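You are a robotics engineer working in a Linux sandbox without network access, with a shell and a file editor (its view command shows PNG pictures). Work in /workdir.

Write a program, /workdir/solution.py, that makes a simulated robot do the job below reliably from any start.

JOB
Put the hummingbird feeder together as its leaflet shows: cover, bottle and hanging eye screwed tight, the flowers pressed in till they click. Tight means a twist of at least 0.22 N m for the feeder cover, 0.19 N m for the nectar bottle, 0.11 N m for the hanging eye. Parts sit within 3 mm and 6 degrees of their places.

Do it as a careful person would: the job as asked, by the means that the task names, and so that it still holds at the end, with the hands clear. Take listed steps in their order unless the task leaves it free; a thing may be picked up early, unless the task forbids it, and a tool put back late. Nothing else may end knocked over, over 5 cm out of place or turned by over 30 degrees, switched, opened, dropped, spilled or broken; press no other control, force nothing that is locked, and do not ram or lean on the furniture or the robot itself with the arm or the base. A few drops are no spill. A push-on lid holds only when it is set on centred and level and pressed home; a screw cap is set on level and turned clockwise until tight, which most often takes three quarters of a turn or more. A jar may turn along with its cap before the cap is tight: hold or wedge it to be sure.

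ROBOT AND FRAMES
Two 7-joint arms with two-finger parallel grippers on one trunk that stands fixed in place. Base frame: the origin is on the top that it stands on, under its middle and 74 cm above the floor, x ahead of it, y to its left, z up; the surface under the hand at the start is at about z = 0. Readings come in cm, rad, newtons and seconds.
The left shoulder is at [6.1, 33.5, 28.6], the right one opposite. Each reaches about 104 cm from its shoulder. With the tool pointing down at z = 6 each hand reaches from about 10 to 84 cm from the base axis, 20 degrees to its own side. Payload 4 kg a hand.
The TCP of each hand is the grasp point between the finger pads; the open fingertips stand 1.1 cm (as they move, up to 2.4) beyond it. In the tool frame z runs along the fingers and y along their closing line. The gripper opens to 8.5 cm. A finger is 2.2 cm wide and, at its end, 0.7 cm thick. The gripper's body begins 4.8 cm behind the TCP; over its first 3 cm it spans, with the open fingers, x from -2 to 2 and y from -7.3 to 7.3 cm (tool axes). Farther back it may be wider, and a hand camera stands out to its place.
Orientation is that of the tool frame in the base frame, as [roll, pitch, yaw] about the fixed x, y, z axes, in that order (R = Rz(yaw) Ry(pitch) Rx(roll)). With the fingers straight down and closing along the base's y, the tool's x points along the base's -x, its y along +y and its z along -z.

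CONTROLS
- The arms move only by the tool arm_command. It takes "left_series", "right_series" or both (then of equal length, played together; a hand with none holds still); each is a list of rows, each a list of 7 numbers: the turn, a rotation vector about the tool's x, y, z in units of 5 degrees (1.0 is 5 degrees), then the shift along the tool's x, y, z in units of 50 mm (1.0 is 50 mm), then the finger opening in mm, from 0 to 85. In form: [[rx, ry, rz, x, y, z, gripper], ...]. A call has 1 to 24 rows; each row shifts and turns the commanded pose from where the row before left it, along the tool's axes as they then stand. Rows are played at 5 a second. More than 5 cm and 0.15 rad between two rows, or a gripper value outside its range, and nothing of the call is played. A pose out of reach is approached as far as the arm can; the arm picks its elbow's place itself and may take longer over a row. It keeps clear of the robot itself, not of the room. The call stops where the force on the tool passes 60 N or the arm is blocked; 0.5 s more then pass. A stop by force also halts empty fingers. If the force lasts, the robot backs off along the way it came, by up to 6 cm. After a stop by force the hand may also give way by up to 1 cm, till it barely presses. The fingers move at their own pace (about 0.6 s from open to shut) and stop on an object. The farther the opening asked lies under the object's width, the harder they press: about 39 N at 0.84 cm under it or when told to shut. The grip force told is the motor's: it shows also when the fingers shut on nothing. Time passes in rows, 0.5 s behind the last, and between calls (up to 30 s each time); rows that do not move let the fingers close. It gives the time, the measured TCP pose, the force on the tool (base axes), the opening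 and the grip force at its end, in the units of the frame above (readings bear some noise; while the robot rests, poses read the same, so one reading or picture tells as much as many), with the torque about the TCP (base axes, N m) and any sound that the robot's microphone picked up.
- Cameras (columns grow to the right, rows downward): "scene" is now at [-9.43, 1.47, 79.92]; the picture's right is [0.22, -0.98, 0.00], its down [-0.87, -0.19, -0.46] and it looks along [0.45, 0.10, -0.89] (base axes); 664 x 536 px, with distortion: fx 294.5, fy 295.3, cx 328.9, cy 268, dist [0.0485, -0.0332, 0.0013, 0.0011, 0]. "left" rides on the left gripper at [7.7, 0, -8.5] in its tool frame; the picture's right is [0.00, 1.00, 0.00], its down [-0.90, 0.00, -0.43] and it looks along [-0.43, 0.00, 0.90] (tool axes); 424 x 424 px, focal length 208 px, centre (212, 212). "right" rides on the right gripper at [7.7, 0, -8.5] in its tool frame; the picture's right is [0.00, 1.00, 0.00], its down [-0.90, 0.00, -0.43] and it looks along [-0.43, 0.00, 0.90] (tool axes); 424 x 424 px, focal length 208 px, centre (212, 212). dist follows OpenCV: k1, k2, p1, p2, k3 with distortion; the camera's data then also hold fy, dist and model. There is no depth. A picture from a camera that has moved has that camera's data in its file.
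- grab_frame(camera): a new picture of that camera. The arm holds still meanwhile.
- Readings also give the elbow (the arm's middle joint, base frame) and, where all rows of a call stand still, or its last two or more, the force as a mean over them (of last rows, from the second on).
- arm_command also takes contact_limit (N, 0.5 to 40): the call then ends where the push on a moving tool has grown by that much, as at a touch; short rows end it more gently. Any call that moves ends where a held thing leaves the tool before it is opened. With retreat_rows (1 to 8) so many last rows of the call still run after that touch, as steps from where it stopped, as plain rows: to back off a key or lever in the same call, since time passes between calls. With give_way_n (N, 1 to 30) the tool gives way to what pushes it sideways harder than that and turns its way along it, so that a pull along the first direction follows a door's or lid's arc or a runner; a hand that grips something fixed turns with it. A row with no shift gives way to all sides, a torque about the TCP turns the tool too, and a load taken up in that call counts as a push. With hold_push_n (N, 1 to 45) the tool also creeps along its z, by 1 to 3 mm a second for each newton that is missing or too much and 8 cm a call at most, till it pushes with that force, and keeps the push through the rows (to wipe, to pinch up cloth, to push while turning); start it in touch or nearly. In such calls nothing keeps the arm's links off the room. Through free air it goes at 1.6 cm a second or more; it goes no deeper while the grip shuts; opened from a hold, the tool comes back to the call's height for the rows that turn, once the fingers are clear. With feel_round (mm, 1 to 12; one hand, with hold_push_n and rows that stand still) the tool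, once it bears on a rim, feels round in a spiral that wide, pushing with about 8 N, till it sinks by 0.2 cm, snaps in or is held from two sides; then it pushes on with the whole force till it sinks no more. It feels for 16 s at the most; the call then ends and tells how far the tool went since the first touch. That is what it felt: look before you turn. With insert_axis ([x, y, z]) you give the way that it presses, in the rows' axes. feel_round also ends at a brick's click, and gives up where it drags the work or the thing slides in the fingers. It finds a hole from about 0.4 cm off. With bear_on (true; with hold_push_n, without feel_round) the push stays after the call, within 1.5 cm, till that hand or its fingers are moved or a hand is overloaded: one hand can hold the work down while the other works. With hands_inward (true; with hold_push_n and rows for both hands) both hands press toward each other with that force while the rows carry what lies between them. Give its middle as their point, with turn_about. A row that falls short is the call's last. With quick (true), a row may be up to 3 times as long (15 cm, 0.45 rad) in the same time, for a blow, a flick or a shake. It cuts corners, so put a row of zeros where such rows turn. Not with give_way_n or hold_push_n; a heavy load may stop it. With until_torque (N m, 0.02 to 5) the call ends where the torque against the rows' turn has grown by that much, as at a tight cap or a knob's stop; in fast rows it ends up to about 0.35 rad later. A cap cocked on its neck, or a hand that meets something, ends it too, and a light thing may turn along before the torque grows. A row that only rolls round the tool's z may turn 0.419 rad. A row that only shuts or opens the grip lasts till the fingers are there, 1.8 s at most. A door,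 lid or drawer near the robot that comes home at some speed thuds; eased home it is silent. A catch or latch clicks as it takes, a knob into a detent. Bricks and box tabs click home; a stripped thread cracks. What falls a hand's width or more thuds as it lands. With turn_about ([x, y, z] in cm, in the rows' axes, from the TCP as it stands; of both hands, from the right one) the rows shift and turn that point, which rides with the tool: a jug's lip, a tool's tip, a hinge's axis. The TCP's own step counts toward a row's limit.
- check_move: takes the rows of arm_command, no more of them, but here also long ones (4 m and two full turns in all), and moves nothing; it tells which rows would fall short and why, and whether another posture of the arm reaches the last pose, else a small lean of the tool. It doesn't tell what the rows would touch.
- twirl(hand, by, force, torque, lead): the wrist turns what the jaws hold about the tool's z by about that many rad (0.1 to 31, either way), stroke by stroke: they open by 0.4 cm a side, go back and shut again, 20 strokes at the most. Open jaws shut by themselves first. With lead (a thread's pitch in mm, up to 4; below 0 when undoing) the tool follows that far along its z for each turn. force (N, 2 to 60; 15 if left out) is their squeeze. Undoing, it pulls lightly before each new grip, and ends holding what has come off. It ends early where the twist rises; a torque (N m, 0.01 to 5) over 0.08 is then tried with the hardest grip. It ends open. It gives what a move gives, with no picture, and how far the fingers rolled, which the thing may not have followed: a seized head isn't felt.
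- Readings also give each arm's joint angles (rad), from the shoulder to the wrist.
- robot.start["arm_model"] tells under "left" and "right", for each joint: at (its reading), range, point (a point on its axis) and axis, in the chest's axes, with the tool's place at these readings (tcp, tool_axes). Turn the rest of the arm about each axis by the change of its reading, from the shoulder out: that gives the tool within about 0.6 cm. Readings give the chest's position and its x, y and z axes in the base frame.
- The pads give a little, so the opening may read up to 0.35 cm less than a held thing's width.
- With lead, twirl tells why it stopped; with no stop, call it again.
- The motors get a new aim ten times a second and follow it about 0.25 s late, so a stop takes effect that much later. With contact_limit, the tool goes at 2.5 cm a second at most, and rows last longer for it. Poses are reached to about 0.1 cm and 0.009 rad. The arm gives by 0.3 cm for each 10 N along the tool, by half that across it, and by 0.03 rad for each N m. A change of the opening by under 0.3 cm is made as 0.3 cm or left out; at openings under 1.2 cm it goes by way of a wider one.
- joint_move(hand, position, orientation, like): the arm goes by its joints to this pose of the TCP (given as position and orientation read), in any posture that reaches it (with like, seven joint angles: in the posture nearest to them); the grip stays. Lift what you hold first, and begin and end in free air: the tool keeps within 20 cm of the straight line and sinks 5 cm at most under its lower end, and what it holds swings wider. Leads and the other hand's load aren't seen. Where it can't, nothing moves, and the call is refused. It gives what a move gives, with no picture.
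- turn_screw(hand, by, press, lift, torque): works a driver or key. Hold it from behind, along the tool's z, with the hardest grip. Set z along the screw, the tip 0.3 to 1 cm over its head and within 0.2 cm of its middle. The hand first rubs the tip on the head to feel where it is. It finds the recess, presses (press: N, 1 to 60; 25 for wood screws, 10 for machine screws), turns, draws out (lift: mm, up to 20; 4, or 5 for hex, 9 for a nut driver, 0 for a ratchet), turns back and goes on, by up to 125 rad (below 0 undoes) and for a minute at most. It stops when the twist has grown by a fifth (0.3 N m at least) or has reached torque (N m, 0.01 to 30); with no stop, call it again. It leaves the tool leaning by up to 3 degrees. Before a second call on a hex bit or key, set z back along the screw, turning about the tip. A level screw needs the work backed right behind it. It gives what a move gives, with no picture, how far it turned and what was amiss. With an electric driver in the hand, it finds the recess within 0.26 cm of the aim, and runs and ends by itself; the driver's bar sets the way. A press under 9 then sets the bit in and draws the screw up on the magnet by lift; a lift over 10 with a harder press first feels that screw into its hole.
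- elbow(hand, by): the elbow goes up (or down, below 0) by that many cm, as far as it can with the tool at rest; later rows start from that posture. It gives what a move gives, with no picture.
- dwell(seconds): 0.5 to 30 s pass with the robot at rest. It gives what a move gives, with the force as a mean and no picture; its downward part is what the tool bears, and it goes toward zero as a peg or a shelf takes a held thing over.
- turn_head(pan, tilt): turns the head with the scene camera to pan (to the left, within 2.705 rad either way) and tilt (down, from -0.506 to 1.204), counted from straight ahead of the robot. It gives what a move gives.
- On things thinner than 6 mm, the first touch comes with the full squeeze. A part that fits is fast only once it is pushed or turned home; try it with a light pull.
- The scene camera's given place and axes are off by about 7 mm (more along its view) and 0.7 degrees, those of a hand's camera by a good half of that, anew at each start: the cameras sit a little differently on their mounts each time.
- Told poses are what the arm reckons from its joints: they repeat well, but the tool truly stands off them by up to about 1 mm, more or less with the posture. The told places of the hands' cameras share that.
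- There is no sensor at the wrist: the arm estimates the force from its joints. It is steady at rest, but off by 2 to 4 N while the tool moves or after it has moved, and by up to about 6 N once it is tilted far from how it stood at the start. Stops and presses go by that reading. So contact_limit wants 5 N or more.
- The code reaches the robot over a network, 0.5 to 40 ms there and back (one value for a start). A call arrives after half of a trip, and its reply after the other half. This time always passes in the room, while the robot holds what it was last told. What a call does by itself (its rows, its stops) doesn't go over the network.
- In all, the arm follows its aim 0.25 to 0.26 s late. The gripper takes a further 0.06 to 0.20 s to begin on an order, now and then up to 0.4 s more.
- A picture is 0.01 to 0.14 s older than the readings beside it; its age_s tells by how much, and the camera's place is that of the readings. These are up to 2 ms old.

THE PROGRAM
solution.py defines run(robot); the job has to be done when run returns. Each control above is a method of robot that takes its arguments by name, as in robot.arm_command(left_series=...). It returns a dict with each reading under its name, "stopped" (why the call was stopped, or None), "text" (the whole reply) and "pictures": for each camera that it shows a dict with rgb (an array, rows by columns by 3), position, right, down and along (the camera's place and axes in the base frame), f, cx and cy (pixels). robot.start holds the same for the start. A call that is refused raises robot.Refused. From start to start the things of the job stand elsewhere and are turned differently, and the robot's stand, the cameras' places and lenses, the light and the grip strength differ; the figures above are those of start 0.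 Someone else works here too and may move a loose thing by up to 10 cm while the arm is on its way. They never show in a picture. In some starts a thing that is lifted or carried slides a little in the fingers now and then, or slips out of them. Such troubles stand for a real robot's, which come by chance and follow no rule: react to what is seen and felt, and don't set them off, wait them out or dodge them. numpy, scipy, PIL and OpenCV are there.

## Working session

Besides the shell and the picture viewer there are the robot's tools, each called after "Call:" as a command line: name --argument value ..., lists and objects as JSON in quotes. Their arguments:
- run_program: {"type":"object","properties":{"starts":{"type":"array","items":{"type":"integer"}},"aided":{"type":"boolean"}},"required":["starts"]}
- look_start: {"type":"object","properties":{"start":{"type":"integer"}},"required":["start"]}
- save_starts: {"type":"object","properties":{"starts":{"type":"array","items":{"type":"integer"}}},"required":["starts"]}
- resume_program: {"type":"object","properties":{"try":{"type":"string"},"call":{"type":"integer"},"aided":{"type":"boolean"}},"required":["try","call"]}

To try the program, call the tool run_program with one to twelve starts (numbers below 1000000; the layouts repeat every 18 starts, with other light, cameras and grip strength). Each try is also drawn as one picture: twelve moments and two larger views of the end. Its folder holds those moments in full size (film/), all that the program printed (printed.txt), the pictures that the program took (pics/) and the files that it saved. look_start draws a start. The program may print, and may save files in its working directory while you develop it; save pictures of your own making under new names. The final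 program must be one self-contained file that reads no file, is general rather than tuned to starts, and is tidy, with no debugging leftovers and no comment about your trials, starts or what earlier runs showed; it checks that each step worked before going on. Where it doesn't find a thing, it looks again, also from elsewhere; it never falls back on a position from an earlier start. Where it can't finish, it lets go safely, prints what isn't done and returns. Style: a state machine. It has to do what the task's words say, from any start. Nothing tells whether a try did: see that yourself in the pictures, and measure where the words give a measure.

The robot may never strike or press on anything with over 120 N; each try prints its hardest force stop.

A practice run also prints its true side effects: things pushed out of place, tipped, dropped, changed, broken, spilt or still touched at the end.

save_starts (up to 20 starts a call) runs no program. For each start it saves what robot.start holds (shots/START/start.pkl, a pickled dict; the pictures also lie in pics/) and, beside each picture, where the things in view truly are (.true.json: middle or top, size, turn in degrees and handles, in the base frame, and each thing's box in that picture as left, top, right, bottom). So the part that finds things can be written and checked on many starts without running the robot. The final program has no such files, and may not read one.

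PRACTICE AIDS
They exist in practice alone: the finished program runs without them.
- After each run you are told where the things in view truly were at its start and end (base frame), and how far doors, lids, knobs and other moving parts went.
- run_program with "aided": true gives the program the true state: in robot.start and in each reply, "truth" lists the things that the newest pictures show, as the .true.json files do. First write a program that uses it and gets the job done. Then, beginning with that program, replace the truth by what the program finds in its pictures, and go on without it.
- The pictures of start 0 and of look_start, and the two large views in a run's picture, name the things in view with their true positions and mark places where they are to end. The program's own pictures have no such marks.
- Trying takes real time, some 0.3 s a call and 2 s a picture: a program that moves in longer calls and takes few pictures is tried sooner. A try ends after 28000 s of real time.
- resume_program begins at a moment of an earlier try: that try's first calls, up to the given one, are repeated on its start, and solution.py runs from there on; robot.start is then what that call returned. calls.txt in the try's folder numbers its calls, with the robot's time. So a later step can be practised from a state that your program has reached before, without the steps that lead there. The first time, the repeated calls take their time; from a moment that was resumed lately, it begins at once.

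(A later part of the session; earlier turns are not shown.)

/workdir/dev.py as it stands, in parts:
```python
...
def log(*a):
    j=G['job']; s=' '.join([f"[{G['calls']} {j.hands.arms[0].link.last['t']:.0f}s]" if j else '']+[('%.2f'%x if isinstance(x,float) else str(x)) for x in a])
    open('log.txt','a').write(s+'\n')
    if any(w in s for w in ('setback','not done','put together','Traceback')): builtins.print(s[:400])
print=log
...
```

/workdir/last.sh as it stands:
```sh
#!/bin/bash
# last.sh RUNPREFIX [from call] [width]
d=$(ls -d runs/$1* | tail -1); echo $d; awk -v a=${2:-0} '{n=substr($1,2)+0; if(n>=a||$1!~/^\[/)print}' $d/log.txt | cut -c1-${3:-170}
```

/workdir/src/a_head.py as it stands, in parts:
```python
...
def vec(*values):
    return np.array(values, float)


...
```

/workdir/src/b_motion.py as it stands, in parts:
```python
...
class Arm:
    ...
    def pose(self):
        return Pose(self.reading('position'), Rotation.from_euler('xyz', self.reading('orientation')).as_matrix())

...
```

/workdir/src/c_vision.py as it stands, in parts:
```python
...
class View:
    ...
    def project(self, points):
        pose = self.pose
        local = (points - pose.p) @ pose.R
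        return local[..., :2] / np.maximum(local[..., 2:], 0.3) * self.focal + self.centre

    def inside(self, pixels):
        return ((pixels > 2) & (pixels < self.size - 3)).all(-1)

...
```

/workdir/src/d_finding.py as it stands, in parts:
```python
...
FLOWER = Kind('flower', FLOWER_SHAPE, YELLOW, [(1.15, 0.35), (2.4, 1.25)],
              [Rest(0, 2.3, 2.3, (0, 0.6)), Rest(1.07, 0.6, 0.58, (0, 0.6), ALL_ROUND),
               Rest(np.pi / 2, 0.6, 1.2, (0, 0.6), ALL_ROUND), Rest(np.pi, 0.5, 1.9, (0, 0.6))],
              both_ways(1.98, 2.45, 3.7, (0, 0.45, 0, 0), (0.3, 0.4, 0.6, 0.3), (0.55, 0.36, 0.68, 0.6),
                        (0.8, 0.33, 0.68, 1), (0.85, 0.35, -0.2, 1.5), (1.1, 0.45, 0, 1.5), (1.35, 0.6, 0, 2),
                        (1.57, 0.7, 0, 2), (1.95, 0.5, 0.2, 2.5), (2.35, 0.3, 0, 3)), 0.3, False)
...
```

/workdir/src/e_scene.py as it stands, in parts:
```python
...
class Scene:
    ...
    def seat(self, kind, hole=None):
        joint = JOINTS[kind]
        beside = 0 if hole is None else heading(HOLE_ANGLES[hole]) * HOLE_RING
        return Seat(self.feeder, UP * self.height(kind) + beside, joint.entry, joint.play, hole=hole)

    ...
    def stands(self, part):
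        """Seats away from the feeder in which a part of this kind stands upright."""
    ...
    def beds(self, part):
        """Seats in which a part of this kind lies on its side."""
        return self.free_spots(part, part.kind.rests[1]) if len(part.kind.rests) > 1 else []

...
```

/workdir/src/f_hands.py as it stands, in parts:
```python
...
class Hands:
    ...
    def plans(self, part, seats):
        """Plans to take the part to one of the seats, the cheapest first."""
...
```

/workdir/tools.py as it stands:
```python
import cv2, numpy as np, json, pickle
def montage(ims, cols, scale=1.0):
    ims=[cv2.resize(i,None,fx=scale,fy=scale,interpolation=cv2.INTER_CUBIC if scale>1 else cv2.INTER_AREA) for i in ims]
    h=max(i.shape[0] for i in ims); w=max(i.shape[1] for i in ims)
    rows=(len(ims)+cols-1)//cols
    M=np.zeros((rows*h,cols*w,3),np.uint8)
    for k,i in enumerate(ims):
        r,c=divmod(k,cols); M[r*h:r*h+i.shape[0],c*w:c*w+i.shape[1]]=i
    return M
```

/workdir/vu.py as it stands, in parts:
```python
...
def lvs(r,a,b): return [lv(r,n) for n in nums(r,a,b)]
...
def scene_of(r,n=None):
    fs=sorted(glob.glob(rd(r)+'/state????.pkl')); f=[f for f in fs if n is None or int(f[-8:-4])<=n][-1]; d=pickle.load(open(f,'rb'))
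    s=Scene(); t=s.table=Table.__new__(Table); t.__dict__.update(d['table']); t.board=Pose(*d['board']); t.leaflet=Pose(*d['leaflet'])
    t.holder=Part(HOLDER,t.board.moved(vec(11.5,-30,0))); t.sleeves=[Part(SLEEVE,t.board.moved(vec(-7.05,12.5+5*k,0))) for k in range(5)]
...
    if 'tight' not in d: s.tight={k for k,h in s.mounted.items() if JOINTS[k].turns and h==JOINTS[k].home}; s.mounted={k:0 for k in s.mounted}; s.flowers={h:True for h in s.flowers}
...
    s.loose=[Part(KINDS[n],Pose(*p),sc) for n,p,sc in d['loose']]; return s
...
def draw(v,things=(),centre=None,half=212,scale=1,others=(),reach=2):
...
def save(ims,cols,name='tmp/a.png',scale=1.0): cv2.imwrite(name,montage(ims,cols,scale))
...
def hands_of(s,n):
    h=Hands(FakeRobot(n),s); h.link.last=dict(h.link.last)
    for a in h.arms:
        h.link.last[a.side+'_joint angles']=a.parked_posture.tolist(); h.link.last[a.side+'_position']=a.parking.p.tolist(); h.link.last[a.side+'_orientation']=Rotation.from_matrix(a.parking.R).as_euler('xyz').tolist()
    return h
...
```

```bash
cd /workdir && ./last.sh 027_start1$'' 40 190 | head -5; ls -d runs/027*; awk '{n=substr($1,2)+0; if(n>=40)print}' runs/027_start1/log.txt | cut -c1-190
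```

```text
runs/027_start17
[43 94s]   stock ring [37.65 39.44  1.37] lean 0 ERR [ 0.15 -0.06 -0.03] t0 0.76
[43 94s]   stock cover [ 13.55 -12.42   2.51] lean 8 ERR [-0.05 -0.02 -0.09] t8 0.58
[43 94s]   stock bottle [ 50.15 -10.78   2.87] lean 90 ERR [ 0.25 -0.18 -0.43] t95 0.28
[43 94s]   stock moat [27.85  2.05  1.98] lean 0 ERR [ 0.05 -0.05 -0.02] t0 0.80
runs/027_start1
runs/027_start15
runs/027_start17
runs/027_start2
runs/027_start4
runs/027_start8
[46 99s]   stock ring [42.55 44.33  1.37] lean 0 ERR [ 0.05 -0.17 -0.03] t0 0.78
[46 99s]   stock cover [23.27  2.74  2.64] lean 0 ERR [-0.03 -0.06  0.04] t0 0.61
[46 99s]   stock bottle [58.36 -5.59  2.86] lean 90 ERR [-0.04 -0.09  0.06] t90 0.28
[46 99s]   stock moat [35.83 11.77  1.99] lean 0 ERR [-0.07 -0.03 -0.01] t0 0.91
[46 99s]   stock flower [16.74 35.26  1.24] lean 0 ERR [ 0.04 -0.14  0.04] t0 0.67
[46 99s]   stock flower [22.3  39.28  2.11] lean 0 ERR [-0.   -0.12  0.01] t0 0.61
[46 99s]   stock flower [23.01 47.69  2.09] lean 0 ERR [ 0.01 -0.11 -0.01] t0 0.51
[46 99s]   stock flower [25.62 55.19  2.1 ] lean 0 ERR [ 0.02 -0.11 -0.  ] t0 0.43
[46 99s]   stock flower [27.93 50.27  2.09] lean 0 ERR [ 0.03 -0.13 -0.01] t0 0.39
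[46 99s]   stock eye [46.65 -1.9   1.6 ] lean 101 ERR [-0.05  0.    0.  ] t101 0.63
[46 99s] step: put the perch ring over the basin
[50 125s]    ! every row is in reach
[51 125s]   plan left perch ring tilt 0.00 h 0.60 cost 1.73 tool z [ 0. -0. -1.] to feeder
[51 125s]   seen ring [42.56 44.43  1.4 ] lean 0 ERR [ 0.06 -0.07  0.  ] t0 moved 0.10 score 0.83
[53 127s]   seen ring [42.56 44.43  1.4 ] lean 0 ERR [2.66 5.43 0.  ] t0 moved 0.00 score 0.02
[57 132s] setback: the fingers shut to 0.0 cm at the perch ring
[57 132s] step: recover
[59 135s] step: look the table over
[82 203s]   seen feeder [31.33 23.4   2.6 ] lean 0 ERR [-0.07 -0.1  -0.  ] t0 moved 0.15 score 0.91
[82 203s]   on feeder ring [31.33 23.4   1.71] lean 0 ERR [ -8.57 -15.6    0.31] t0 share 0.16
[82 203s]   read [] {}
[82 203s]   stock ring [40.03 38.79  1.42] lean 0 ERR [ 0.13 -0.21  0.02] t0 0.68
[82 203s]   stock cover [23.27  2.71  2.62] lean 0 ERR [-0.03 -0.09  0.02] t0 0.63
[82 203s]   stock bottle [58.35 -5.58  2.84] lean 90 ERR [-0.05 -0.08  0.04] t90 0.36
[82 203s]   stock moat [35.94 11.66  2.  ] lean 0 ERR [ 0.04 -0.14  0.  ] t0 0.86
[82 203s]   stock flower [16.75 35.31  1.2 ] lean 0 ERR [ 0.05 -0.09  0.  ] t0 0.41
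[82 203s]   stock flower [22.38 39.29  2.1 ] lean 0 ERR [ 0.08 -0.11  0.  ] t0 0.39
[82 203s]   stock flower [23.14 47.58  2.1 ] lean 0 ERR [ 0.14 -0.22  0.  ] t0 0.39
[82 203s]   stock eye [46.68 -1.94  1.61] lean 101 ERR [-0.02 -0.04  0.01] t101 0.67
[102 257s]   stock ring [39.94 38.78  1.38] lean 0 ERR [ 0.04 -0.22 -0.02] t0 0.78
[102 257s]   stock cover [23.26  2.7   2.63] lean 0 ERR [-0.04 -0.1   0.03] t0 0.67
[102 257s]   stock bottle [58.34 -5.6   2.84] lean 90 ERR [-0.06 -0.1   0.04] t90 0.36
[102 257s]   stock moat [35.89 11.66  2.  ] lean 0 ERR [-0.01 -0.14 -0.  ] t0 0.86
[102 257s]   stock flower [16.7  35.27  1.21] lean 0 ERR [ 0.   -0.13  0.01] t0 0.55
[102 257s]   stock flower [22.33 39.26  2.09] lean 0 ERR [ 0.03 -0.14 -0.01] t0 0.52
[102 257s]   stock flower [27.94 50.27  2.09] lean 0 ERR [ 0.04 -0.13 -0.01] t0 0.41
[102 257s]   stock flower [23.05 47.62  2.07] lean 0 ERR [ 0.05 -0.18 -0.03] t0 0.36
[102 257s]   stock eye [46.59 -1.87  1.6 ] lean 101 ERR [-0.11  0.03 -0.  ] t101 0.73
[127 326s]   stock ring [39.9  38.82  1.39] lean 0 ERR [ 0.   -0.18 -0.01] t0 0.78
[127 326s]   stock cover [23.24  2.72  2.6 ] lean 0 ERR [-0.06 -0.08 -0.  ] t0 0.65
[127 326s]   stock bottle [58.34 -5.57  2.83] lean 90 ERR [-0.06 -0.07  0.03] t90 0.35
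[127 326s]   stock moat [35.92 11.67  2.  ] lean 0 ERR [ 0.02 -0.13  0.  ] t0 0.90
[127 326s]   stock flower [22.3  39.28  2.1 ] lean 0 ERR [-0.   -0.12 -0.  ] t0 0.57
[127 326s]   stock flower [16.67 35.27  1.2 ] lean 0 ERR [-0.03 -0.13 -0.  ] t0 0.56
[127 326s]   stock flower [23.   47.72  2.1 ] lean 0 ERR [-0.   -0.08 -0.  ] t0 0.53
[127 326s]   stock flower [27.91 50.3   2.1 ] lean 0 ERR [ 0.01 -0.1  -0.  ] t0 0.49
[127 326s]   stock flower [25.61 55.23  2.1 ] lean 0 ERR [ 0.01 -0.07 -0.  ] t0 0.42
[127 326s]   stock eye [46.6  -1.87  1.6 ] lean 101 ERR [-0.1   0.03 -0.  ] t101 0.72
[127 326s] step: put the perch ring over the basin
[132 354s]    ! every row is in reach
[133 354s]   plan left perch ring tilt 0.00 h 0.60 cost 1.91 tool z [ 0. -0. -1.] to feeder
[133 354s]   seen ring [39.96 38.9   1.41] lean 0 ERR [ 0.06 -0.1   0.01] t0 moved 0.11 score 0.83
[135 355s]   seen ring [39.96 38.9   1.4 ] lean 0 ERR [ 0.06 -0.1  -0.  ] t0 moved 0.01 score 0.79
[141 361s]   gap 0.64
[143 362s]   held ring [40.13 38.43  5.4 ] lean 0 ERR [ 0.03 -0.07 -0.1 ] t0 ch [-0.53  0.04  0.09] 0.3d TRUE [-0.46 -8.12  2.3 ]
[145 366s]    ! every row is in reach
[146 366s]   held ring [31.21 19.37  8.74] lean 1 ERR [-0.09 -0.13 -0.26] t3 ch [-0.06 -0.03  0.69] 1.6d TRUE [-0.46 -8.09  2.83]
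[146 366s]   seen feeder [31.41 23.39  2.6 ] lean 0 ERR [ 0.01 -0.11  0.  ] t0 moved 0.09 score 0.92
[148 367s]   held ring [31.41 23.41  6.21] lean 0 ERR [-0.09 -0.09 -0.29] t3 ch [ 0.06 -0.02 -0.  ] 0.1d TRUE [-0.45 -8.1   2.79]
[148 367s]   seen feeder [31.41 23.39  2.59] lean 0 ERR [ 0.01 -0.11 -0.01] t0 moved 0.02 score 0.89
[153 375s]   lowered [-0.49] at [-0.05  0.17 -0.49] tool z [-0.02 -0.02 -1.  ]
[153 375s] setback: the perch ring found no support
[153 375s] step: recover
[156 379s]    ! every row is in reach
[162 384s]   lowered [-0.62] at [ 0.07 -0.04 -0.62] tool z [-0.02 -0.02 -1.  ]
[162 384s] setback: the perch ring found no support
[162 384s] step: recover
[165 386s]    ! every row is in reach
[170 391s]   lowered [-0.59] at [-0.04  0.06 -0.59] tool z [-0.02 -0.02 -1.  ]
[170 391s] setback: the perch ring found no support
[170 391s] step: recover
[173 393s]    ! every row is in reach
[175 396s]   lowered [-0.57] at [ 0.03 -0.04 -0.57] tool z [-0.02 -0.02 -1.  ]
[175 396s] setback: the perch ring found no support
[178 397s]    ! every row is in reach
[185 404s]   lowered [-0.6] at [ 0.04  0.03 -0.6 ] tool z [-0.02 -0.02 -1.  ]
[185 404s] setback: the perch ring found no support
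[185 404s] not done: put the perch ring over the basin, set the cover on, screw the cover tight, press the flowers in, set the bottle in, screw the bottle tight, put the ant moat over the st
[185 404s] cpu 69.15
```

```bash
cd /workdir && cat > lg.sh <<'EOF'
#!/bin/bash
# lg.sh RUN START from to [width]
awk -v a=${3:-0} -v b=${4:-99999} '{n=substr($1,2)+0; if((n>=a&&n<=b)||$1!~/^\[/)print}' runs/$1_start$2/log.txt | grep -v "every row is in reach" | tr -s ' ' | cut -c1-${5:-150}
EOF
chmod +x lg.sh; cat > tr.sh <<'EOF'
#!/bin/bash
# tr.sh RUN START a b [width]
awk -v a=$3 -v b=$4 '$1>=a&&$1<=b' runs/$1_start$2/trace.txt | tr -s ' ' | cut -c1-${5:-200}
EOF
echo "== 4"; ./lg.sh 027 4 66 82; ./lg.sh 027 4 404 414; echo "== 15"; ./lg.sh 027 15 236 262;  ./lg.sh 027 15 490 560 | grep -v stock
```

```text
== 4
[66 148s] held ring [31.3 8.49 6.23] lean 1 ERR [-0. -0.11 -0.17] t1 ch [-0.04 0.05 -0.04] 0.6d TRUE [-0.24 8.06 2.2 ]
[66 148s] seen feeder [31.33 8.42 2.56] lean 0 ERR [-0.07 -0.08 -0.04] t0 moved 0.06 score 0.95
[73 157s] lowered [-0.06] at [-0.02 -0. -0.06] tool z [-0. -0.01 -1. ]
[79 165s] seen feeder [31.34 8.44 2.58] lean 0 ERR [-0.06 -0.06 -0.02] t0 moved 0.04 score 0.75
[79 165s] on feeder ring [31.35 8.44 1.93] lean 1 ERR [-0.05 -0.06 -0.07] t0 share 0.88
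[79 165s] step: set the cover on
[79 165s] noway right [32.3 8.52 12.92] -> [ 23. -58. 32.] no free way for the right arm cpu 4.52
[79 165s] setback: no free way for the right arm
[79 165s] step: recover
[81 172s] step: look the table over
[406 699s] turned 2.51
[412 708s] seen feeder [31.2 8.47 2.66] lean 0 ERR [-0.1 -0.03 0.06] t0 moved 0.15 score 0.67
[412 708s] on feeder bottle [31.27 8.48 13. ] lean 0 ERR [-0.03 -0.02 -0.1 ] t0 share 0.94
[412 708s] step: put the ant moat over the stud
[412 708s] noway right [28.02 10.41 23.45] -> [ 23. -58. 32.] no free way for the right arm cpu 2.06
[412 708s] setback: no free way for the right arm
[412 708s] step: recover
[414 713s] step: look the table over
== 15
[240 352s] gap 2.40
[242 353s] held flower [22.73 36.75 6.14] lean 0 ERR [ 0.03 -0.05 0.04] t1 ch [0.03 0.02 0.01] 0.0d TRUE [-0.76 0. 2.83]
[247 364s] held flower [23.84 16.2 11.2 ] lean 0 ERR [-0.06 -0. 0. ] t1 ch [-0.01 -0.05 -0. ] 0.0d TRUE [-0.76 -0.02 2.79]
[247 364s] seen feeder [26.45 18.72 2.61] lean 0 ERR [-0.05 0.02 0.01] t0 moved 0.18 score 0.63
[249 365s] held flower [29.47 21.86 7.49] lean 0 ERR [-0.03 0.06 -0.01] t1 ch [0.05 0. 0.02] 0.0d TRUE [-0.76 0.04 2.78]
[249 365s] seen feeder [26.43 18.74 2.6 ] lean 0 ERR [-0.07 0.04 0. ] t0 moved 0.04 score 0.60
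[256 373s] ! heard: snap
[256 373s] pressed [0.03] at [-0.01 0. 0.03] tool z [ 0.28 0.08 -0.96]
[258 375s] step: press the flowers in
[258 375s] setback: no arm gets to the part
[258 375s] step: recover
[260 378s] step: look the table over
[492 830s] plan left hanging eye tilt 0.00 h 3.30 cost 0.35 tool z [-0. 0. -1.] to feeder
[492 830s] seen eye [ 33.4 -14.79 3.3 ] lean 0 ERR [ 0. 0.21 -0. ] t0 moved 0.32 score 0.76
[494 831s] seen eye [ 33.46 -14.81 3.31] lean 0 ERR [0.06 0.19 0.01] t0 moved 0.06 score 0.65
[502 839s] gap 0.63
[504 840s] held eye [ 33.48 -14.84 6.41] lean 20 ERR [-0.02 0.16 -1.09] t0 ch [-0.85 -0.01 0.92] 20.0d TRUE [ 0.13 -0.03 2.43]
[509 850s] held eye [34.76 18.96 29.5 ] lean 5 ERR [-0.14 -0.24 -0.8 ] t20 ch [ 0.35 0.08 -0.19] 4.6d TRUE [0.15 0.06 2.42]
[509 850s] seen feeder [26.71 18.91 2.6 ] lean 0 ERR [ 0.11 -0.09 0. ] t0 moved 0.09 score 0.74
[511 851s] held eye [26.83 18.93 25.37] lean 0 ERR [-0.07 -0.17 -0.83] t15 ch [ 0.03 -0.06 0. ] 0.4d TRUE [0.19 0.02 2.42]
[511 851s] seen feeder [26.66 18.93 2.6 ] lean 0 ERR [ 0.06 -0.07 0. ] t0 moved 0.04 score 0.72
[518 858s] lowered [-0.13] at [ 0.01 0.04 -0.13] tool z [-0.13 -0.23 -0.97]
[520 860s] step: screw the hanging eye tight
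[526 880s] plan right hanging eye tilt 0.00 h 3.30 cost 0.28 tool z [-0. -0. -1.] to
[526 880s] seen feeder [26.81 19.13 2.61] lean 0 ERR [0.21 0.13 0.01] t0 moved 0.17 score 0.64
[528 882s] seen feeder [26.78 19.12 2.6 ] lean 0 ERR [0.18 0.12 0. ] t0 moved 0.04 score 0.65
[528 882s] on feeder eye [26.8 19.03 23.18] lean 0 ERR [ 6.4 9.53 21.58] t101 share 0.01
[528 882s] setback: the hanging eye is not on the feeder
[528 882s] step: recover
[530 884s] step: look the table over
[547 923s] seen feeder [26.63 19. 2.53] lean 0 ERR [ 0.03 -0. -0.07] t0 moved 0.14 score 0.59
[547 923s] on feeder ring [26.6 19.01 1.44] lean 1 ERR [-0.1 -0.09 -0.56] t0 share 0.59
[547 923s] on feeder moat [26.82 19.04 18.87] lean 1 ERR [ 0.12 0.04 -0.23] t0 share 0.88
[547 923s] on feeder eye [26.74 19. 22.97] lean 0 ERR [ 6.34 9.5 21.37] t101 share 0.08
[547 923s] read ['perch ring', 'feeder cover', 'nectar bottle', 'ant moat'] {0: True, 2: True, 3: True, 1: True, 4: True}
[547 923s] step: set the hanging eye on
[550 930s] plan left hanging eye tilt 1.57 h 0.80 cost 4.45 tool z [ 0.11 0.15 -0.98] to feeder
[550 930s] seen eye [20.45 9.64 1.6 ] lean 101 ERR [0.05 0.14 0. ] t101 moved 0.11 score 0.74
[552 931s] seen eye [20.48 9.66 1.62] lean 101 ERR [0.08 0.16 0.02] t101 moved 0.05 score 0.73
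```

```bash
cd /workdir && echo "== 2"; ./lg.sh 027 2 268 421 | grep -v "stock \(bottle\|moat\|eye\)"; echo "== 8"; ./lg.sh 027 8 288 345 | grep -v "stock \(bottle\|moat\|eye\)"; ./lg.sh 027 8 630 705 | grep -v push;  echo "== 17"; ./lg.sh 027 17 255 280
```

```text
== 2
[268 397s] gap 2.40
[270 398s] held flower [30.08 51.68 6.14] lean 0 ERR [ 0.08 0.08 -0.06] t1 ch [ 0.02 -0.01 0.01] 0.1d TRUE [-1.13 -0.06 2.63]
[270 398s] noway right [29.9 51.21 9.03] -> [31.33 22.78 13.32] no free way for the right arm cpu 0.81
[270 398s] noway right [29.9 51.21 9.03] -> [29.68 17.26 14.12] no free way for the right arm cpu 0.88
[273 404s] held flower [38.79 20.05 10.48] lean 0 ERR [ 0.09 0.05 -0.02] t1 ch [-0.08 0.07 -0.05] 0.0d TRUE [-1.09 -0.02 2.7 ]
[273 404s] seen feeder [31.71 23.8 2.6 ] lean 0 ERR [ 0.21 0.1 -0. ] t0 moved 0.11 score 0.73
[275 405s] held flower [35.89 22.91 7.32] lean 0 ERR [ 0.09 0.11 -0.08] t1 ch [-0.02 0.02 -0.01] 0.0d TRUE [-1.1 -0.05 2.62]
[275 405s] seen feeder [31.71 23.79 2.61] lean 0 ERR [0.21 0.09 0.01] t0 moved 0.01 score 0.72
[282 415s] ! heard: snap
[282 415s] push 16 rows 10 d [-0.02 0. -0.13] F [-0.3 -3.9 16.2] Tz 0.29 
[283 415s] pressed [0.03] at [-0.06 0.03 -0.09] tool z [-0.46 0.24 -0.85]
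[286 419s] step: press the flowers in
[286 419s] setback: no arm gets to the part
[286 419s] step: recover
[288 422s] step: look the table over
[305 461s] seen feeder [31.57 23.76 2.61] lean 0 ERR [-0.03 0.06 0.01] t0 moved 0.09 score 0.72
[305 461s] on feeder ring [31.56 23.75 1.98] lean 0 ERR [-0.04 0.05 -0.02] t0 share 0.83
[305 461s] on feeder bottle [31.54 23.82 13.81] lean 0 ERR [-19.06 25.32 10.11] t90 share 0.01
[305 461s] read ['perch ring', 'feeder cover'] {2: True, 1: True, 4: True, 0: True}
[346 568s] step: press the flowers in
[346 568s] setback: no flower is in sight
[346 568s] step: recover
[348 581s] step: look the table over
[371 642s] seen feeder [31.55 23.84 2.67] lean 0 ERR [-0.05 0.14 0.07] t0 moved 0.08 score 0.64
[371 642s] on feeder ring [31.55 23.85 2.12] lean 1 ERR [-0.05 0.15 0.12] t0 share 0.68
[371 642s] on feeder bottle [31.53 23.89 13.87] lean 0 ERR [-19.07 25.39 10.17] t90 share 0.01
[371 642s] read ['perch ring', 'feeder cover'] {2: True, 1: True, 4: True, 0: True}
[416 769s] step: press the flowers in
[416 769s] setback: no flower is in sight
[421 793s] not done: press the flowers in, set the bottle in, screw the bottle tight, put the ant moat over the stud, set the hanging eye on, screw th
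[421 793s] cpu 125.12
== 8
[299 522s] gap 2.44
[301 524s] held flower [27.86 -4.92 6.1 ] lean 61 ERR [-0.14 -0.12 0.1 ] t61 ch [-0.06 0.02 -0.02] 0.1d TRUE [ 1.33 -0.02 2.76]
[304 528s] held flower [32.11 27.84 9.63] lean 0 ERR [0.01 0.04 0.23] t1 ch [ 0.05 -0.01 -0.02] 0.0d TRUE [1.37 0.03 2.78]
[304 528s] seen feeder [31.34 23.66 2.64] lean 0 ERR [-0.06 0.06 0.04] t0 moved 0.19 score 0.58
[306 529s] held flower [32.25 27.81 7.42] lean 0 ERR [0.05 0.01 0.22] t1 ch [0. 0.06 0. ] 0.1d TRUE [1.36 0.03 2.78]
[306 529s] seen feeder [31.36 23.68 2.69] lean 0 ERR [-0.04 0.08 0.09] t0 moved 0.06 score 0.59
[313 536s] ! heard: snap
[313 536s] pressed [0.12] at [-0.04 -0.08 0.12] tool z [-0.47 -0.54 -0.7 ]
[315 538s] step: press the flowers in
[315 538s] setback: no flower is in sight
[315 538s] step: recover
[317 541s] step: look the table over
[345 615s] seen feeder [31.29 23.66 2.63] lean 0 ERR [-0.11 0.06 0.03] t0 moved 0.10 score 0.67
[345 615s] on feeder ring [31.27 23.71 2.01] lean 1 ERR [-0.03 0.01 0.01] t0 share 0.79
[345 615s] on feeder bottle [31.35 23.65 13.8 ] lean 0 ERR [-16.05 32.65 4.5 ] t0 share 0.01
[345 615s] read ['perch ring', 'feeder cover'] {2: True, 3: True, 0: True, 1: True}
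[636 1174s] turned 6.11
[642 1188s] seen feeder [31.15 23.97 2.7 ] lean 0 ERR [-0.15 0.07 0.1 ] t0 moved 0.14 score 0.62
[642 1188s] on feeder eye [31.26 23.92 22.55] lean 0 ERR [-0.04 0.02 -0.05] t0 share 0.49
[642 1188s] setback: the hanging eye does not sit in its place
[642 1188s] step: recover
[644 1190s] step: look the table over
[671 1236s] seen feeder [31.18 23.91 2.61] lean 0 ERR [-0.12 0.01 0.01] t0 moved 0.09 score 0.66
[671 1236s] on feeder ring [31.16 23.92 1.9 ] lean 1 ERR [-0.04 0.02 -0.1 ] t0 share 0.84
[671 1236s] on feeder moat [31.26 23.94 18.97] lean 0 ERR [ 0.06 -0.06 -0.13] t0 share 0.79
[671 1236s] on feeder eye [31.17 23.94 22.57] lean 0 ERR [-0.13 0.04 -0.03] t0 share 0.61
[671 1236s] read ['perch ring', 'feeder cover', 'nectar bottle', 'ant moat', 'hanging eye'] {2: True, 3: True, 0: True, 1: True, 4: True}
[671 1236s] step: screw the hanging eye tight
[674 1240s] plan left hanging eye tilt 0.00 h 3.30 cost 0.06 tool z [-0. -0. -1.] to
[674 1240s] seen feeder [31.16 23.99 2.61] lean 0 ERR [-0.14 0.09 0.01] t0 moved 0.08 score 0.61
[676 1241s] seen feeder [31.14 23.98 2.61] lean 0 ERR [-0.16 0.08 0.01] t0 moved 0.03 score 0.63
[676 1241s] on feeder eye [31.18 23.84 22.74] lean 1 ERR [-0.12 -0.06 0.14] t0 share 0.65
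[685 1250s] gap 0.64
[692 1257s] turned 6.14
[696 1262s] seen feeder [31.26 23.84 2.64] lean 0 ERR [-0.14 0.04 0.04] t0 moved 0.18 score 0.66
[696 1262s] on feeder eye [31.31 23.77 22.67] lean 0 ERR [-0.09 -0.03 0.07] t0 share 0.70
[696 1262s] step: check the feeder
[701 1271s] seen feeder [31.25 23.82 2.62] lean 0 ERR [-0.15 0.02 0.02] t0 moved 0.05 score 0.64
[701 1271s] on feeder ring [31.24 23.81 1.94] lean 0 ERR [-0.16 0.01 -0.06] t0 share 0.82
[701 1271s] on feeder moat [31.25 23.91 18.92] lean 0 ERR [-0.15 0.01 -0.18] t0 share 0.75
[701 1271s] read ['perch ring', 'feeder cover', 'nectar bottle', 'ant moat', 'hanging eye'] {2: True, 3: True, 0: True, 1: True, 4: True}
[705 1284s] the feeder is put together
[705 1284s] cpu 149.30
== 17
[256 396s] held flower [26.05 46.71 6.15] lean 0 ERR [ 0.05 0.01 -0.05] t2 ch [0.02 0.07 0.02] 0.0d TRUE [-1.04 0.02 2.69]
[256 396s] noway right [26.09 46.18 9.04] -> [23.55 17.82 13.27] no free way for the right arm cpu 0.57
[261 405s] held flower [26.39 10.39 10.32] lean 0 ERR [ 0.09 -0.01 0.02] t1 ch [-0.05 -0.02 -0.03] 0.1d TRUE [-1.08 -0.02 2.75]
[261 405s] seen feeder [26.69 18.78 2.6 ] lean 0 ERR [-0.01 -0.02 0. ] t0 moved 0.10 score 0.72
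[263 407s] held flower [26.56 14.61 7.46] lean 0 ERR [ 0.06 0.01 -0.04] t2 ch [-0. 0.03 -0. ] 0.1d TRUE [-1.07 0.02 2.69]
[263 407s] seen feeder [26.69 18.79 2.63] lean 0 ERR [-0.01 -0.01 0.03] t0 moved 0.03 score 0.75
[265 411s] ! heard: snap
[265 411s] pressed [0.02] at [0.05 0.01 0.02] tool z [-0.24 0.46 -0.85]
[267 414s] step: set the bottle in
[270 418s] plan right nectar bottle tilt -1.10 h 8.20 cost 1.12 tool z [-0.14 0.44 -0.89] to feeder
[270 418s] seen bottle [ 49.97 -10.69 3.31] lean 94 ERR [ 0.07 -0.09 0.01] t95 moved 0.62 score 0.51
[272 420s] seen bottle [ 49.94 -10.64 2.96] lean 96 ERR [ 0.04 -0.04 -0.34] t95 moved 0.44 score 0.56
[275 424s] gap 5.64
[277 425s] held bottle [ 50.03 -10.68 8.41] lean 96 ERR [ 0.73 -0.18 4.21] t90 ch [-0.09 0.06 -0.02] 0.3d TRUE [-2.17 -0.63 4.72]
[278 427s] ! stopped stopped in row 1 (right hand): the held thing left the tool; the commanded pose is now the measured one
[278 427s] setback: the part slipped out of the fingers
[278 427s] step: recover
[280 430s] step: look the table over
```

```bash
cd /workdir && ./tr.sh 027 17 273 279 220; ./lg.sh 027 17 300 345 | grep -v "stock\|on feeder"| head -30; echo == 2; grep -n "flower" runs/027_start2/log.txt | grep "stock\|plan" | cut -c1-140; echo == 8;  grep -n "flower" runs/027_start8/log.txt | grep "stock\|plan" | cut -c1-140; echo == 15;  grep -n "flower" runs/027_start15/log.txt | grep "stock\|plan" | cut -c1-140; cat vu.py
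```

```text
273 420.4 arm_c r n1 sum [ 0.26 2.7 -0.24 -0.24 -0.02 0.34] g72 {} p[ 50.59 -12.47 6.22] o[ 3.14 -0.59 1.9 ] F[-0.2 -1. -0.8] T[ 0.19 0.21 -0.13] gap 7.24 
274 422.4 arm_c r n7 sum [-0.02 -0.33 0.18 -0.04 -0.03 2.77] g72 {'contact_limit': 8} p[ 50.09 -11.09 3.85] o[ 3.14 -0.58 1.9 ] F[ 0. -0.6 -1. ] T[0.14 0.29 0.03] gap 7.24 
275 424.0 arm_c r n1 sum [0. 0. 0. 0. 0. 0.] g0 {} p[ 50.14 -11.09 3.87] o[ 3.14 -0.58 1.9 ] F[0.2 0. 0. ] T[ 0.03 0.24 -0.05] gap 5.64 
276 425.3 arm_c r n4 sum [ 0. 0. 0. 2.95 0.03 -4.53] g0 {} p[ 50.12 -11.02 9.34] o[ 3.14 -0.58 1.9 ] F[ 0.4 -0.5 -1.3] T[ 0.1 0.36 -0.1 ] gap 5.6 
278 427.3 arm_c r n8 sum [ 0. 0. 0. 10.54 0.09 -16.16] g0 {} p[ 50.14 -11.07 9.31] o[ 3.14 -0.58 1.9 ] F[ 0.4 -0.6 -1.4] T[ 0.12 0.37 -0.1 ] gap 0.0 stopped in row 1 (right hand): the held thing left the tool; the comman
279 428.4 arm_c r n1 sum [0. 0. 0. 0. 0. 0.] g12 {} p[ 50.14 -11.07 9.31] o[ 3.14 -0.58 1.9 ] F[ 0.4 -0.7 -1.3] T[ 0.12 0.38 -0.1 ] gap 1.2 
[304 496s] plan right nectar bottle tilt 1.10 h 8.20 cost 1.35 tool z [-0.18 0.42 -0.89] to feeder
[304 496s] seen bottle [ 50.91 -10.64 3.03] lean 94 ERR [-0.09 0.06 -0.07] t93 moved 0.35 score 0.64
[306 498s] seen bottle [ 50.96 -10.72 3.21] lean 94 ERR [-0.04 -0.02 0.11] t93 moved 0.21 score 0.62
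[311 504s] gap 5.68
[313 506s] held bottle [ 50.88 -10.55 8.17] lean 94 ERR [-0.02 0.15 0.07] t93 ch [-0.13 -0.1 0.09] 0.4d TRUE [ 0.17 -0.01 1.12]
[318 524s] held bottle [39.91 18.95 21.34] lean 1 ERR [ 0.01 0.05 -0.16] t1 ch [0.05 0.08 0.15] 0.8d TRUE [ 0.14 -0.02 1.07]
[318 524s] seen feeder [26.63 18.87 2.6 ] lean 0 ERR [-0.07 0.07 0. ] t0 moved 0.22 score 0.57
[320 526s] held bottle [26.63 18.75 16.7 ] lean 0 ERR [ 0.03 0.05 -0.1 ] t0 ch [-0.03 0.05 -0.01] 0.1d TRUE [0.06 0. 1.1 ]
[320 526s] seen feeder [26.62 18.82 2.6 ] lean 0 ERR [-0.08 0.02 0. ] t0 moved 0.05 score 0.62
[324 531s] lowered [-0.14] at [ 0.13 0. -0.14] tool z [-0.63 0.63 -0.46]
[326 534s] step: screw the bottle tight
[329 536s] plan right nectar bottle tilt 0.00 h 12.65 cost 0.04 tool z [-0. 0. -1.] to
[329 536s] seen feeder [26.67 18.78 2.6 ] lean 0 ERR [-0.03 -0.02 -0. ] t0 moved 0.06 score 0.75
[331 538s] seen feeder [26.66 18.79 2.6 ] lean 0 ERR [-0.04 -0.01 -0. ] t0 moved 0.03 score 0.72
[339 546s] gap 5.68
[344 561s] push 8.00 rows 20 d [-0.01 0.01 -0.28] F [-0.1 -1.9 6.5] Tz 0.00 
== 2
6:[42 91s]   stock flower [22.13 21.78  2.13] lean 0 ERR [0.03 0.08 0.03] t0 0.56
7:[42 91s]   stock flower [17.39 14.05  1.23] lean 0 ERR [-0.01  0.05  0.03] t0 0.56
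8:[42 91s]   stock flower [24.07 43.86  2.16] lean 0 ERR [0.07 0.06 0.06] t0 0.46
9:[42 91s]   stock flower [29.88 51.77  2.11] lean 0 ERR [-0.02  0.07  0.01] t0 0.35
10:[42 91s]   stock flower [18.17 46.76  1.22] lean 0 ERR [-0.03  0.06  0.02] t0 0.34
14:[45 107s]   plan right flower tilt 0.30 h 1.98 cost 0.34 tool z [-0.23  0.19 -0.96] to sleeve
68:[169 284s]   plan right flower tilt 0.00 h 1.98 cost 0.19 tool z [ 0.  0. -1.] to feeder
72:[174 293s]   plan right flower tilt -0.55 h 1.98 cost 1.05 tool z [-0.23  0.47 -0.85] to feeder
86:[202 326s]   plan right flower tilt 0.30 h 1.98 cost 0.95 tool z [ 0.07  0.29 -0.96] to feeder
101:[233 360s]   plan right flower tilt 0.30 h 1.98 cost 0.63 tool z [ 0.    0.29 -0.96] to feeder
116:[260 390s]   plan right flower tilt 0.55 h 1.98 cost 1.63 tool z [ 0.2   0.48 -0.85] to feeder
== 8
6:[46 99s]   stock flower [21.55 33.64  2.15] lean 0 ERR [-0.05 -0.06  0.05] t0 0.55
7:[46 99s]   stock flower [17.71 46.74  1.2 ] lean 90 ERR [-0.09 -0.06 -0.  ] t91 0.51
8:[46 99s]   stock flower [17.02 25.16  1.24] lean 0 ERR [-0.08 -0.04  0.04] t0 0.43
14:[63 153s]   stock flower [21.55 33.64  2.15] lean 0 ERR [-0.05 -0.06  0.05] t0 0.55
15:[63 153s]   stock flower [17.74 46.71  1.2 ] lean 90 ERR [-0.06 -0.09  0.  ] t91 0.55
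16:[63 153s]   stock flower [17.02 25.16  1.24] lean 0 ERR [-0.08 -0.04  0.04] t0 0.43
22:[84 222s]   stock flower [21.55 33.64  2.15] lean 0 ERR [-0.05 -0.06  0.05] t0 0.55
23:[84 222s]   stock flower [17.72 46.69  1.2 ] lean 90 ERR [-0.08 -0.11 -0.  ] t91 0.53
24:[84 222s]   stock flower [17.02 25.16  1.24] lean 0 ERR [-0.08 -0.04  0.04] t0 0.43
25:[84 222s]   stock flower [26.63 48.41  2.1 ] lean 0 ERR [-0.07  0.01  0.  ] t0 0.33
70:[173 378s]   plan right flower tilt 0.00 h 1.98 cost 0.22 tool z [-0. -0. -1.] to feeder
85:[198 403s]   plan right flower tilt 0.00 h 1.98 cost 0.20 tool z [ 0.  0. -1.] to feeder
100:[231 451s]   plan left flower tilt -0.55 h 1.98 cost 1.44 tool z [-0.52  0.02 -0.85] to feeder
115:[259 480s]   plan left flower tilt -1.95 h 1.98 cost 4.35 tool z [-0.34 -0.14 -0.93] to spot
124:[285 511s]   plan left flower tilt -0.80 h 1.98 cost 1.75 tool z [ 0.24  0.11 -0.96] to feeder
152:[380 727s]   stock flower [24.53 54.    2.1 ] lean 0 ERR [-0.07  0.   -0.  ] t0 0.30
156:[384 748s]   plan right flower tilt 0.80 h 1.98 cost 1.82 tool z [-0.24  0.68 -0.7 ] to feeder
== 15
7:[43 94s]   stock flower [13.52 26.41  1.21] lean 0 ERR [0.02 0.01 0.01] t0 0.53
8:[43 94s]   stock flower [18.7  32.71  2.09] lean 0 ERR [ 0.1   0.11 -0.01] t0 0.46
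9:[43 94s]   stock flower [22.68 36.8   2.13] lean 0 ERR [ 0.08 -0.    0.03] t0 0.39
10:[43 94s]   stock flower [16.56 37.55  2.12] lean 0 ERR [-0.04  0.15  0.02] t0 0.33
11:[43 94s]   stock flower [17.86 49.15  2.08] lean 0 ERR [-0.14  0.15 -0.02] t0 0.30
56:[145 243s]   plan right flower tilt -0.30 h 1.98 cost 1.03 tool z [-0.23  0.19 -0.96] to feeder
72:[174 272s]   plan right flower tilt -0.30 h 1.98 cost 0.79 tool z [-0.22  0.2  -0.96] to feeder
88:[200 300s]   plan right flower tilt -0.55 h 1.98 cost 1.20 tool z [-0.21  0.48 -0.85] to feeder
92:[207 316s]   plan right flower tilt 0.30 h 1.98 cost 0.73 tool z [-0.25  0.15 -0.96] to feeder
107:[232 344s]   plan right flower tilt 0.30 h 1.98 cost 0.68 tool z [-0.11  0.27 -0.96] to feeder
135:[323 538s]   stock flower [17.91 49.01  2.08] lean 0 ERR [-0.09  0.01 -0.02] t0 0.33
140:[331 592s]   plan right flower tilt -0.55 h 1.98 cost 1.59 tool z [-0.12  0.51 -0.85] to feeder
159:[366 636s]   plan right flower tilt 0.00 h 2.40 cost 0.03 tool z [ 0. -0. -1.] to
# offline tools for dev-build runs
import glob,pickle,time,sys,os
exec(''.join(open(f).read() for f in sorted(glob.glob('src/?_*.py'))))
from tools import montage
np.set_printoptions(precision=2,suppress=True,linewidth=200)
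def rd(r): return sorted(glob.glob('runs/%s*'%r))[-1]
def lv(r,n,cams={}):
    d=pickle.load(open('%s/v%04d.pkl'%(rd(r),n),'rb')); d['rgb']=cv2.imdecode(d['png'],1)
    key=(r,d['side'],d['mount'][0].tobytes()); cam=cams.setdefault(key,Camera()); cam.mount=Pose(*d['mount']); cam.cast=d['cast']; cam.calibrated=bool(np.abs(d['mount'][0]).sum()>0)
    v=View(d,cam,Pose(*d['tool']),d['gap']); v.truth=d['truth']; v.name=str(n); v.raw=d['rgb']; v.gap=d['gap']; v.side=d['side']; return v
def nums(r,a=0,b=99999): return [n for n in (int(f[-8:-4]) for f in sorted(glob.glob(rd(r)+'/v????.pkl'))) if a<=n<=b]
def lvs(r,a,b): return [lv(r,n) for n in nums(r,a,b)]
KINDS={k.name:k for k in (RING,COVER,FLOWER,BOTTLE,MOAT,EYE)}
def scene_of(r,n=None):
    fs=sorted(glob.glob(rd(r)+'/state????.pkl')); f=[f for f in fs if n is None or int(f[-8:-4])<=n][-1]; d=pickle.load(open(f,'rb'))
    s=Scene(); t=s.table=Table.__new__(Table); t.__dict__.update(d['table']); t.board=Pose(*d['board']); t.leaflet=Pose(*d['leaflet'])
    t.holder=Part(HOLDER,t.board.moved(vec(11.5,-30,0))); t.sleeves=[Part(SLEEVE,t.board.moved(vec(-7.05,12.5+5*k,0))) for k in range(5)]
    s.mounted={KINDS[k]:h for k,h in d['mounted'].items()}; s.flowers=d['flowers']; s.tight={KINDS[k] for k in d.get('tight',[])}
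    if 'tight' not in d: s.tight={k for k,h in s.mounted.items() if JOINTS[k].turns and h==JOINTS[k].home}; s.mounted={k:0 for k in s.mounted}; s.flowers={h:True for h in s.flowers}
    pass; s.feeder=Part(BASIN,Pose(*d['feeder'])); s.feeder.kind=s.feeder_kind()
    s.loose=[Part(KINDS[n],Pose(*p),sc) for n,p,sc in d['loose']]; return s
def tr(v,name): return [t for t in v.truth or [] if name in t['name']]
def draw(v,things=(),centre=None,half=212,scale=1,others=(),reach=2):
    u,w=v.project(centre) if centre is not None else (212,212); u0,w0=u-half,w-half
    im=cv2.warpAffine(v.raw[:,:,::-1],np.array([[scale,0,-u0*scale],[0,scale,-w0*scale]],float),(int(2*half*scale),)*2,flags=cv2.INTER_CUBIC)
    im=(255*(im/255.)**.8).astype(np.uint8)
    for th in things:
        P,N,C=v.contour([th,*others])
        if not len(P): continue
        o,c=v.edges(P,N,C,reach)
        for a,oo,cc in zip((v.project(P)-[u0,w0])*scale,o,c):
            cv2.circle(im,(int(a[0]*8),int(a[1]*8)),5,(255,255,0) if cc>.5 and abs(oo)<1.1 else (255,0,255),-1,cv2.LINE_AA,3)
    im=im[::-1,::-1].copy(); cv2.putText(im,v.name,(4,14),0,.45,(255,255,255),1); return im
def save(ims,cols,name='tmp/a.png',scale=1.0): cv2.imwrite(name,montage(ims,cols,scale))
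class FakeRobot:
    Refused=KeyError
    def __init__(s,n): s.start=pickle.load(open('shots/%d/start.pkl'%(n%18),'rb'))
def hands_of(s,n):
    h=Hands(FakeRobot(n),s); h.link.last=dict(h.link.last)
    for a in h.arms:
        h.link.last[a.side+'_joint angles']=a.parked_posture.tolist(); h.link.last[a.side+'_position']=a.parking.p.tolist(); h.link.last[a.side+'_orientation']=Rotation.from_matrix(a.parking.R).as_euler('xyz').tolist()
    return h
def pose_at(r,n):
    import re
    l=[l for l in open(rd(r)+'/trace.txt') if l.startswith('%d '%n)][0]
    p,o=(vec(*re.search(' '+k+r'\[(.*?)\]',l).group(1).split()) for k in 'po'); return Pose(p,Rotation.from_euler('xyz',o).as_matrix())
```

```bash
cd /workdir && ./lg.sh 027 2 165 176; cat > u10.py <<'EOF'
from vu import *
s=scene_of('027_start2',286); h=hands_of(s,2)
for p in s.loose: print(p.kind.name,p.middle,np.degrees(p.pose.lean),p.score)
fl=[p for p in s.loose if p.kind is FLOWER][0]
seats=[s.seat(FLOWER,k) for k in range(5) if k not in s.flowers]
for nm,se in (('feeder',seats),('stands',s.stands(fl)),('beds',s.beds(fl))):
    pl=h.plans(fl,se); print(nm,len(se),[(p.arm.side,p.grasp.tilt,round(p.cost,2)) for p in pl[:5]])
vs=lvs('027_start2',288,346)
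c=vec(13.3,18.3,2.3)
ims=[]
for v in vs:
    px=v.project(c)
    if v.inside(px): ims.append(draw(v,[],c,40,3)); print(v.name,px,v.blind[int(px[1]),int(px[0])],np.linalg.norm(v.pose.p-c))
save(ims,5)
EOF
python3 u10.py
```

```text
[166 282s] seen feeder [31.59 23.8 2.62] lean 0 ERR [0.09 0.1 0.02] t0 moved 0.23 score 0.62
[166 282s] on feeder cover [31.57 23.79 5.17] lean 0 ERR [0.07 0.09 0.17] t0 share 0.78
[166 282s] step: press the flowers in
[169 284s] plan right flower tilt 0.00 h 1.98 cost 0.19 tool z [ 0. 0. -1.] to feeder
[169 284s] seen flower [17.35 14.13 1.2 ] lean 0 ERR [-0.05 0.13 -0. ] t0 moved 0.10 score 0.59
[171 286s] seen flower [13.28 18.43 1.2 ] lean 180 ERR [-0.02 0.13 0. ] t180 moved 9.91 score 0.60
[174 293s] plan right flower tilt -0.55 h 1.98 cost 1.05 tool z [-0.23 0.47 -0.85] to feeder
[174 293s] seen flower [18.13 46.93 1.2 ] lean 0 ERR [-0.07 0.23 0. ] t0 moved 0.18 score 0.50
[176 294s] seen flower [18.13 46.93 1.21] lean 0 ERR [-0.07 0.23 0.01] t0 moved 0.01 score 0.50
nectar bottle [50.56 -1.47  3.73] 91.51627626693919 0.537013489092587
ant moat [34.31  8.86  1.98] 0.0983213718084335 0.8998542229599606
flower [13.28 18.43  1.2 ] 179.9945709718692 0.6026554391222362
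hanging eye [ 40.68 -11.17   1.61] 100.85291444494764 0.722629999176409
feeder 1 []
stands 4 []
beds 2 []
290 [392.56  60.74] False 43.984213221665605
292 [327.01 179.44] False 43.33379834136034
299 [247.77 122.61] False 40.02032340784347
305 [275.24 265.27] False 36.460859038351025
307 [11.8  77.22] False 44.87206133467248
309 [ 78.25 195.57] False 43.9311101923265
313 [200.86 107.52] False 40.64644370635215
321 [280.55  50.36] False 47.761925507482054
329 [323.72 119.98] False 45.222227236702324
340 [ 76.08 122.07] False 45.91791760161808
344 [225.9  121.08] False 39.788210794932674
```

```bash
cd /workdir && for d in runs/02[3-7]*; do awk -v d=$d '/seen/ && /moved/ {for(i=1;i<=NF;i++) if($i=="moved" && $(i+1)>1.0) print d, $0}' $d/log.txt 2>/dev/null; done | tr -s ' ' | cut -c1-150; ./lg.sh 027 15 198 210; cat runs/027_start2/printed.txt | head -5; ls runs/027_start2 | grep -v pkl
```

```text
runs/024_start0 [327 497s] seen flower [28.69 38.5 2.09] lean 0 ERR [-0.01 0. -0.21] t0 moved 1.01 score 0.54
runs/024_start0 [329 501s] seen flower [28.64 38.43 3.14] lean 0 ERR [-0.06 -0.07 0.84] t0 moved 1.07 score 0.63
runs/024_start0 [333 505s] seen flower [28.68 38.46 2.1 ] lean 0 ERR [-0.02 -0.04 -0.2 ] t0 moved 1.06 score 0.55
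runs/024_start0 [335 510s] seen flower [28.64 38.41 3.14] lean 0 ERR [-0.06 -0.09 0.84] t0 moved 1.05 score 0.64
runs/024_start0 [339 515s] seen flower [28.73 38.5 2.1 ] lean 0 ERR [ 0.03 0. -0.2 ] t0 moved 1.07 score 0.54
runs/024_start0 [365 608s] seen flower [28.73 38.4 3.17] lean 1 ERR [ 0.03 -0.1 0.87] t0 moved 1.09 score 0.63
runs/024_start0 [369 613s] seen flower [28.68 38.47 2.1 ] lean 0 ERR [-0.02 -0.03 -0.2 ] t0 moved 1.01 score 0.54
runs/024_start0 [371 618s] seen flower [28.68 38.5 3.22] lean 0 ERR [-0.02 -0. 0.92] t0 moved 1.14 score 0.64
runs/024_start0 [375 623s] seen flower [28.67 38.5 2.11] lean 0 ERR [-0.03 -0. -0.19] t0 moved 1.07 score 0.56
runs/024_start0 [377 627s] seen flower [28.63 38.43 3.1 ] lean 1 ERR [-0.07 -0.07 0.8 ] t0 moved 1.02 score 0.62
runs/024_start0 [381 632s] seen flower [28.69 38.49 2.1 ] lean 0 ERR [-0.01 -0.01 -0.2 ] t0 moved 1.04 score 0.54
runs/024_start0 [383 636s] seen flower [28.65 38.45 3.13] lean 1 ERR [-0.05 -0.05 0.83] t0 moved 1.04 score 0.63
runs/024_start8 [408 752s] seen flower [27.58 -4.73 2.1 ] lean 0 ERR [-1.02 -0.23 0.4 ] t61 moved 3.20 score 0.05
runs/027_start15 [202 301s] seen flower [15.87 52.25 1.2 ] lean 90 ERR [-2.13 3.25 -0.9 ] t0 moved 6.71 score -0.01
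runs/027_start2 [171 286s] seen flower [13.28 18.43 1.2 ] lean 180 ERR [-0.02 0.13 0. ] t180 moved 9.91 score 0.60
[200 300s] plan right flower tilt -0.55 h 1.98 cost 1.20 tool z [-0.21 0.48 -0.85] to feeder
[200 300s] seen flower [18.11 49.21 2.1 ] lean 0 ERR [0.11 0.21 0. ] t0 moved 0.26 score 0.36
[202 301s] seen flower [15.87 52.25 1.2 ] lean 90 ERR [-2.13 3.25 -0.9 ] t0 moved 6.71 score -0.01
[207 316s] plan right flower tilt 0.30 h 1.98 cost 0.73 tool z [-0.25 0.15 -0.96] to feeder
[207 316s] seen flower [18.76 32.57 2.1 ] lean 0 ERR [ 0.16 -0.03 0. ] t0 moved 0.15 score 0.47
[209 317s] seen flower [18.79 32.59 2.11] lean 0 ERR [ 0.19 -0.01 0.01] t0 moved 0.04 score 0.53
[286 419s] setback: no arm gets to the part
[346 568s] setback: no flower is in sight
[416 769s] setback: no flower is in sight
[421 793s] not done: press the flowers in, set the bottle in, screw the bottle tight, put the ant moat over the stud, set the hanging eye on, screw the hanging eye tight
calls.txt
film
film.png
log.txt
pics
printed.txt
solution.py
trace.txt
```

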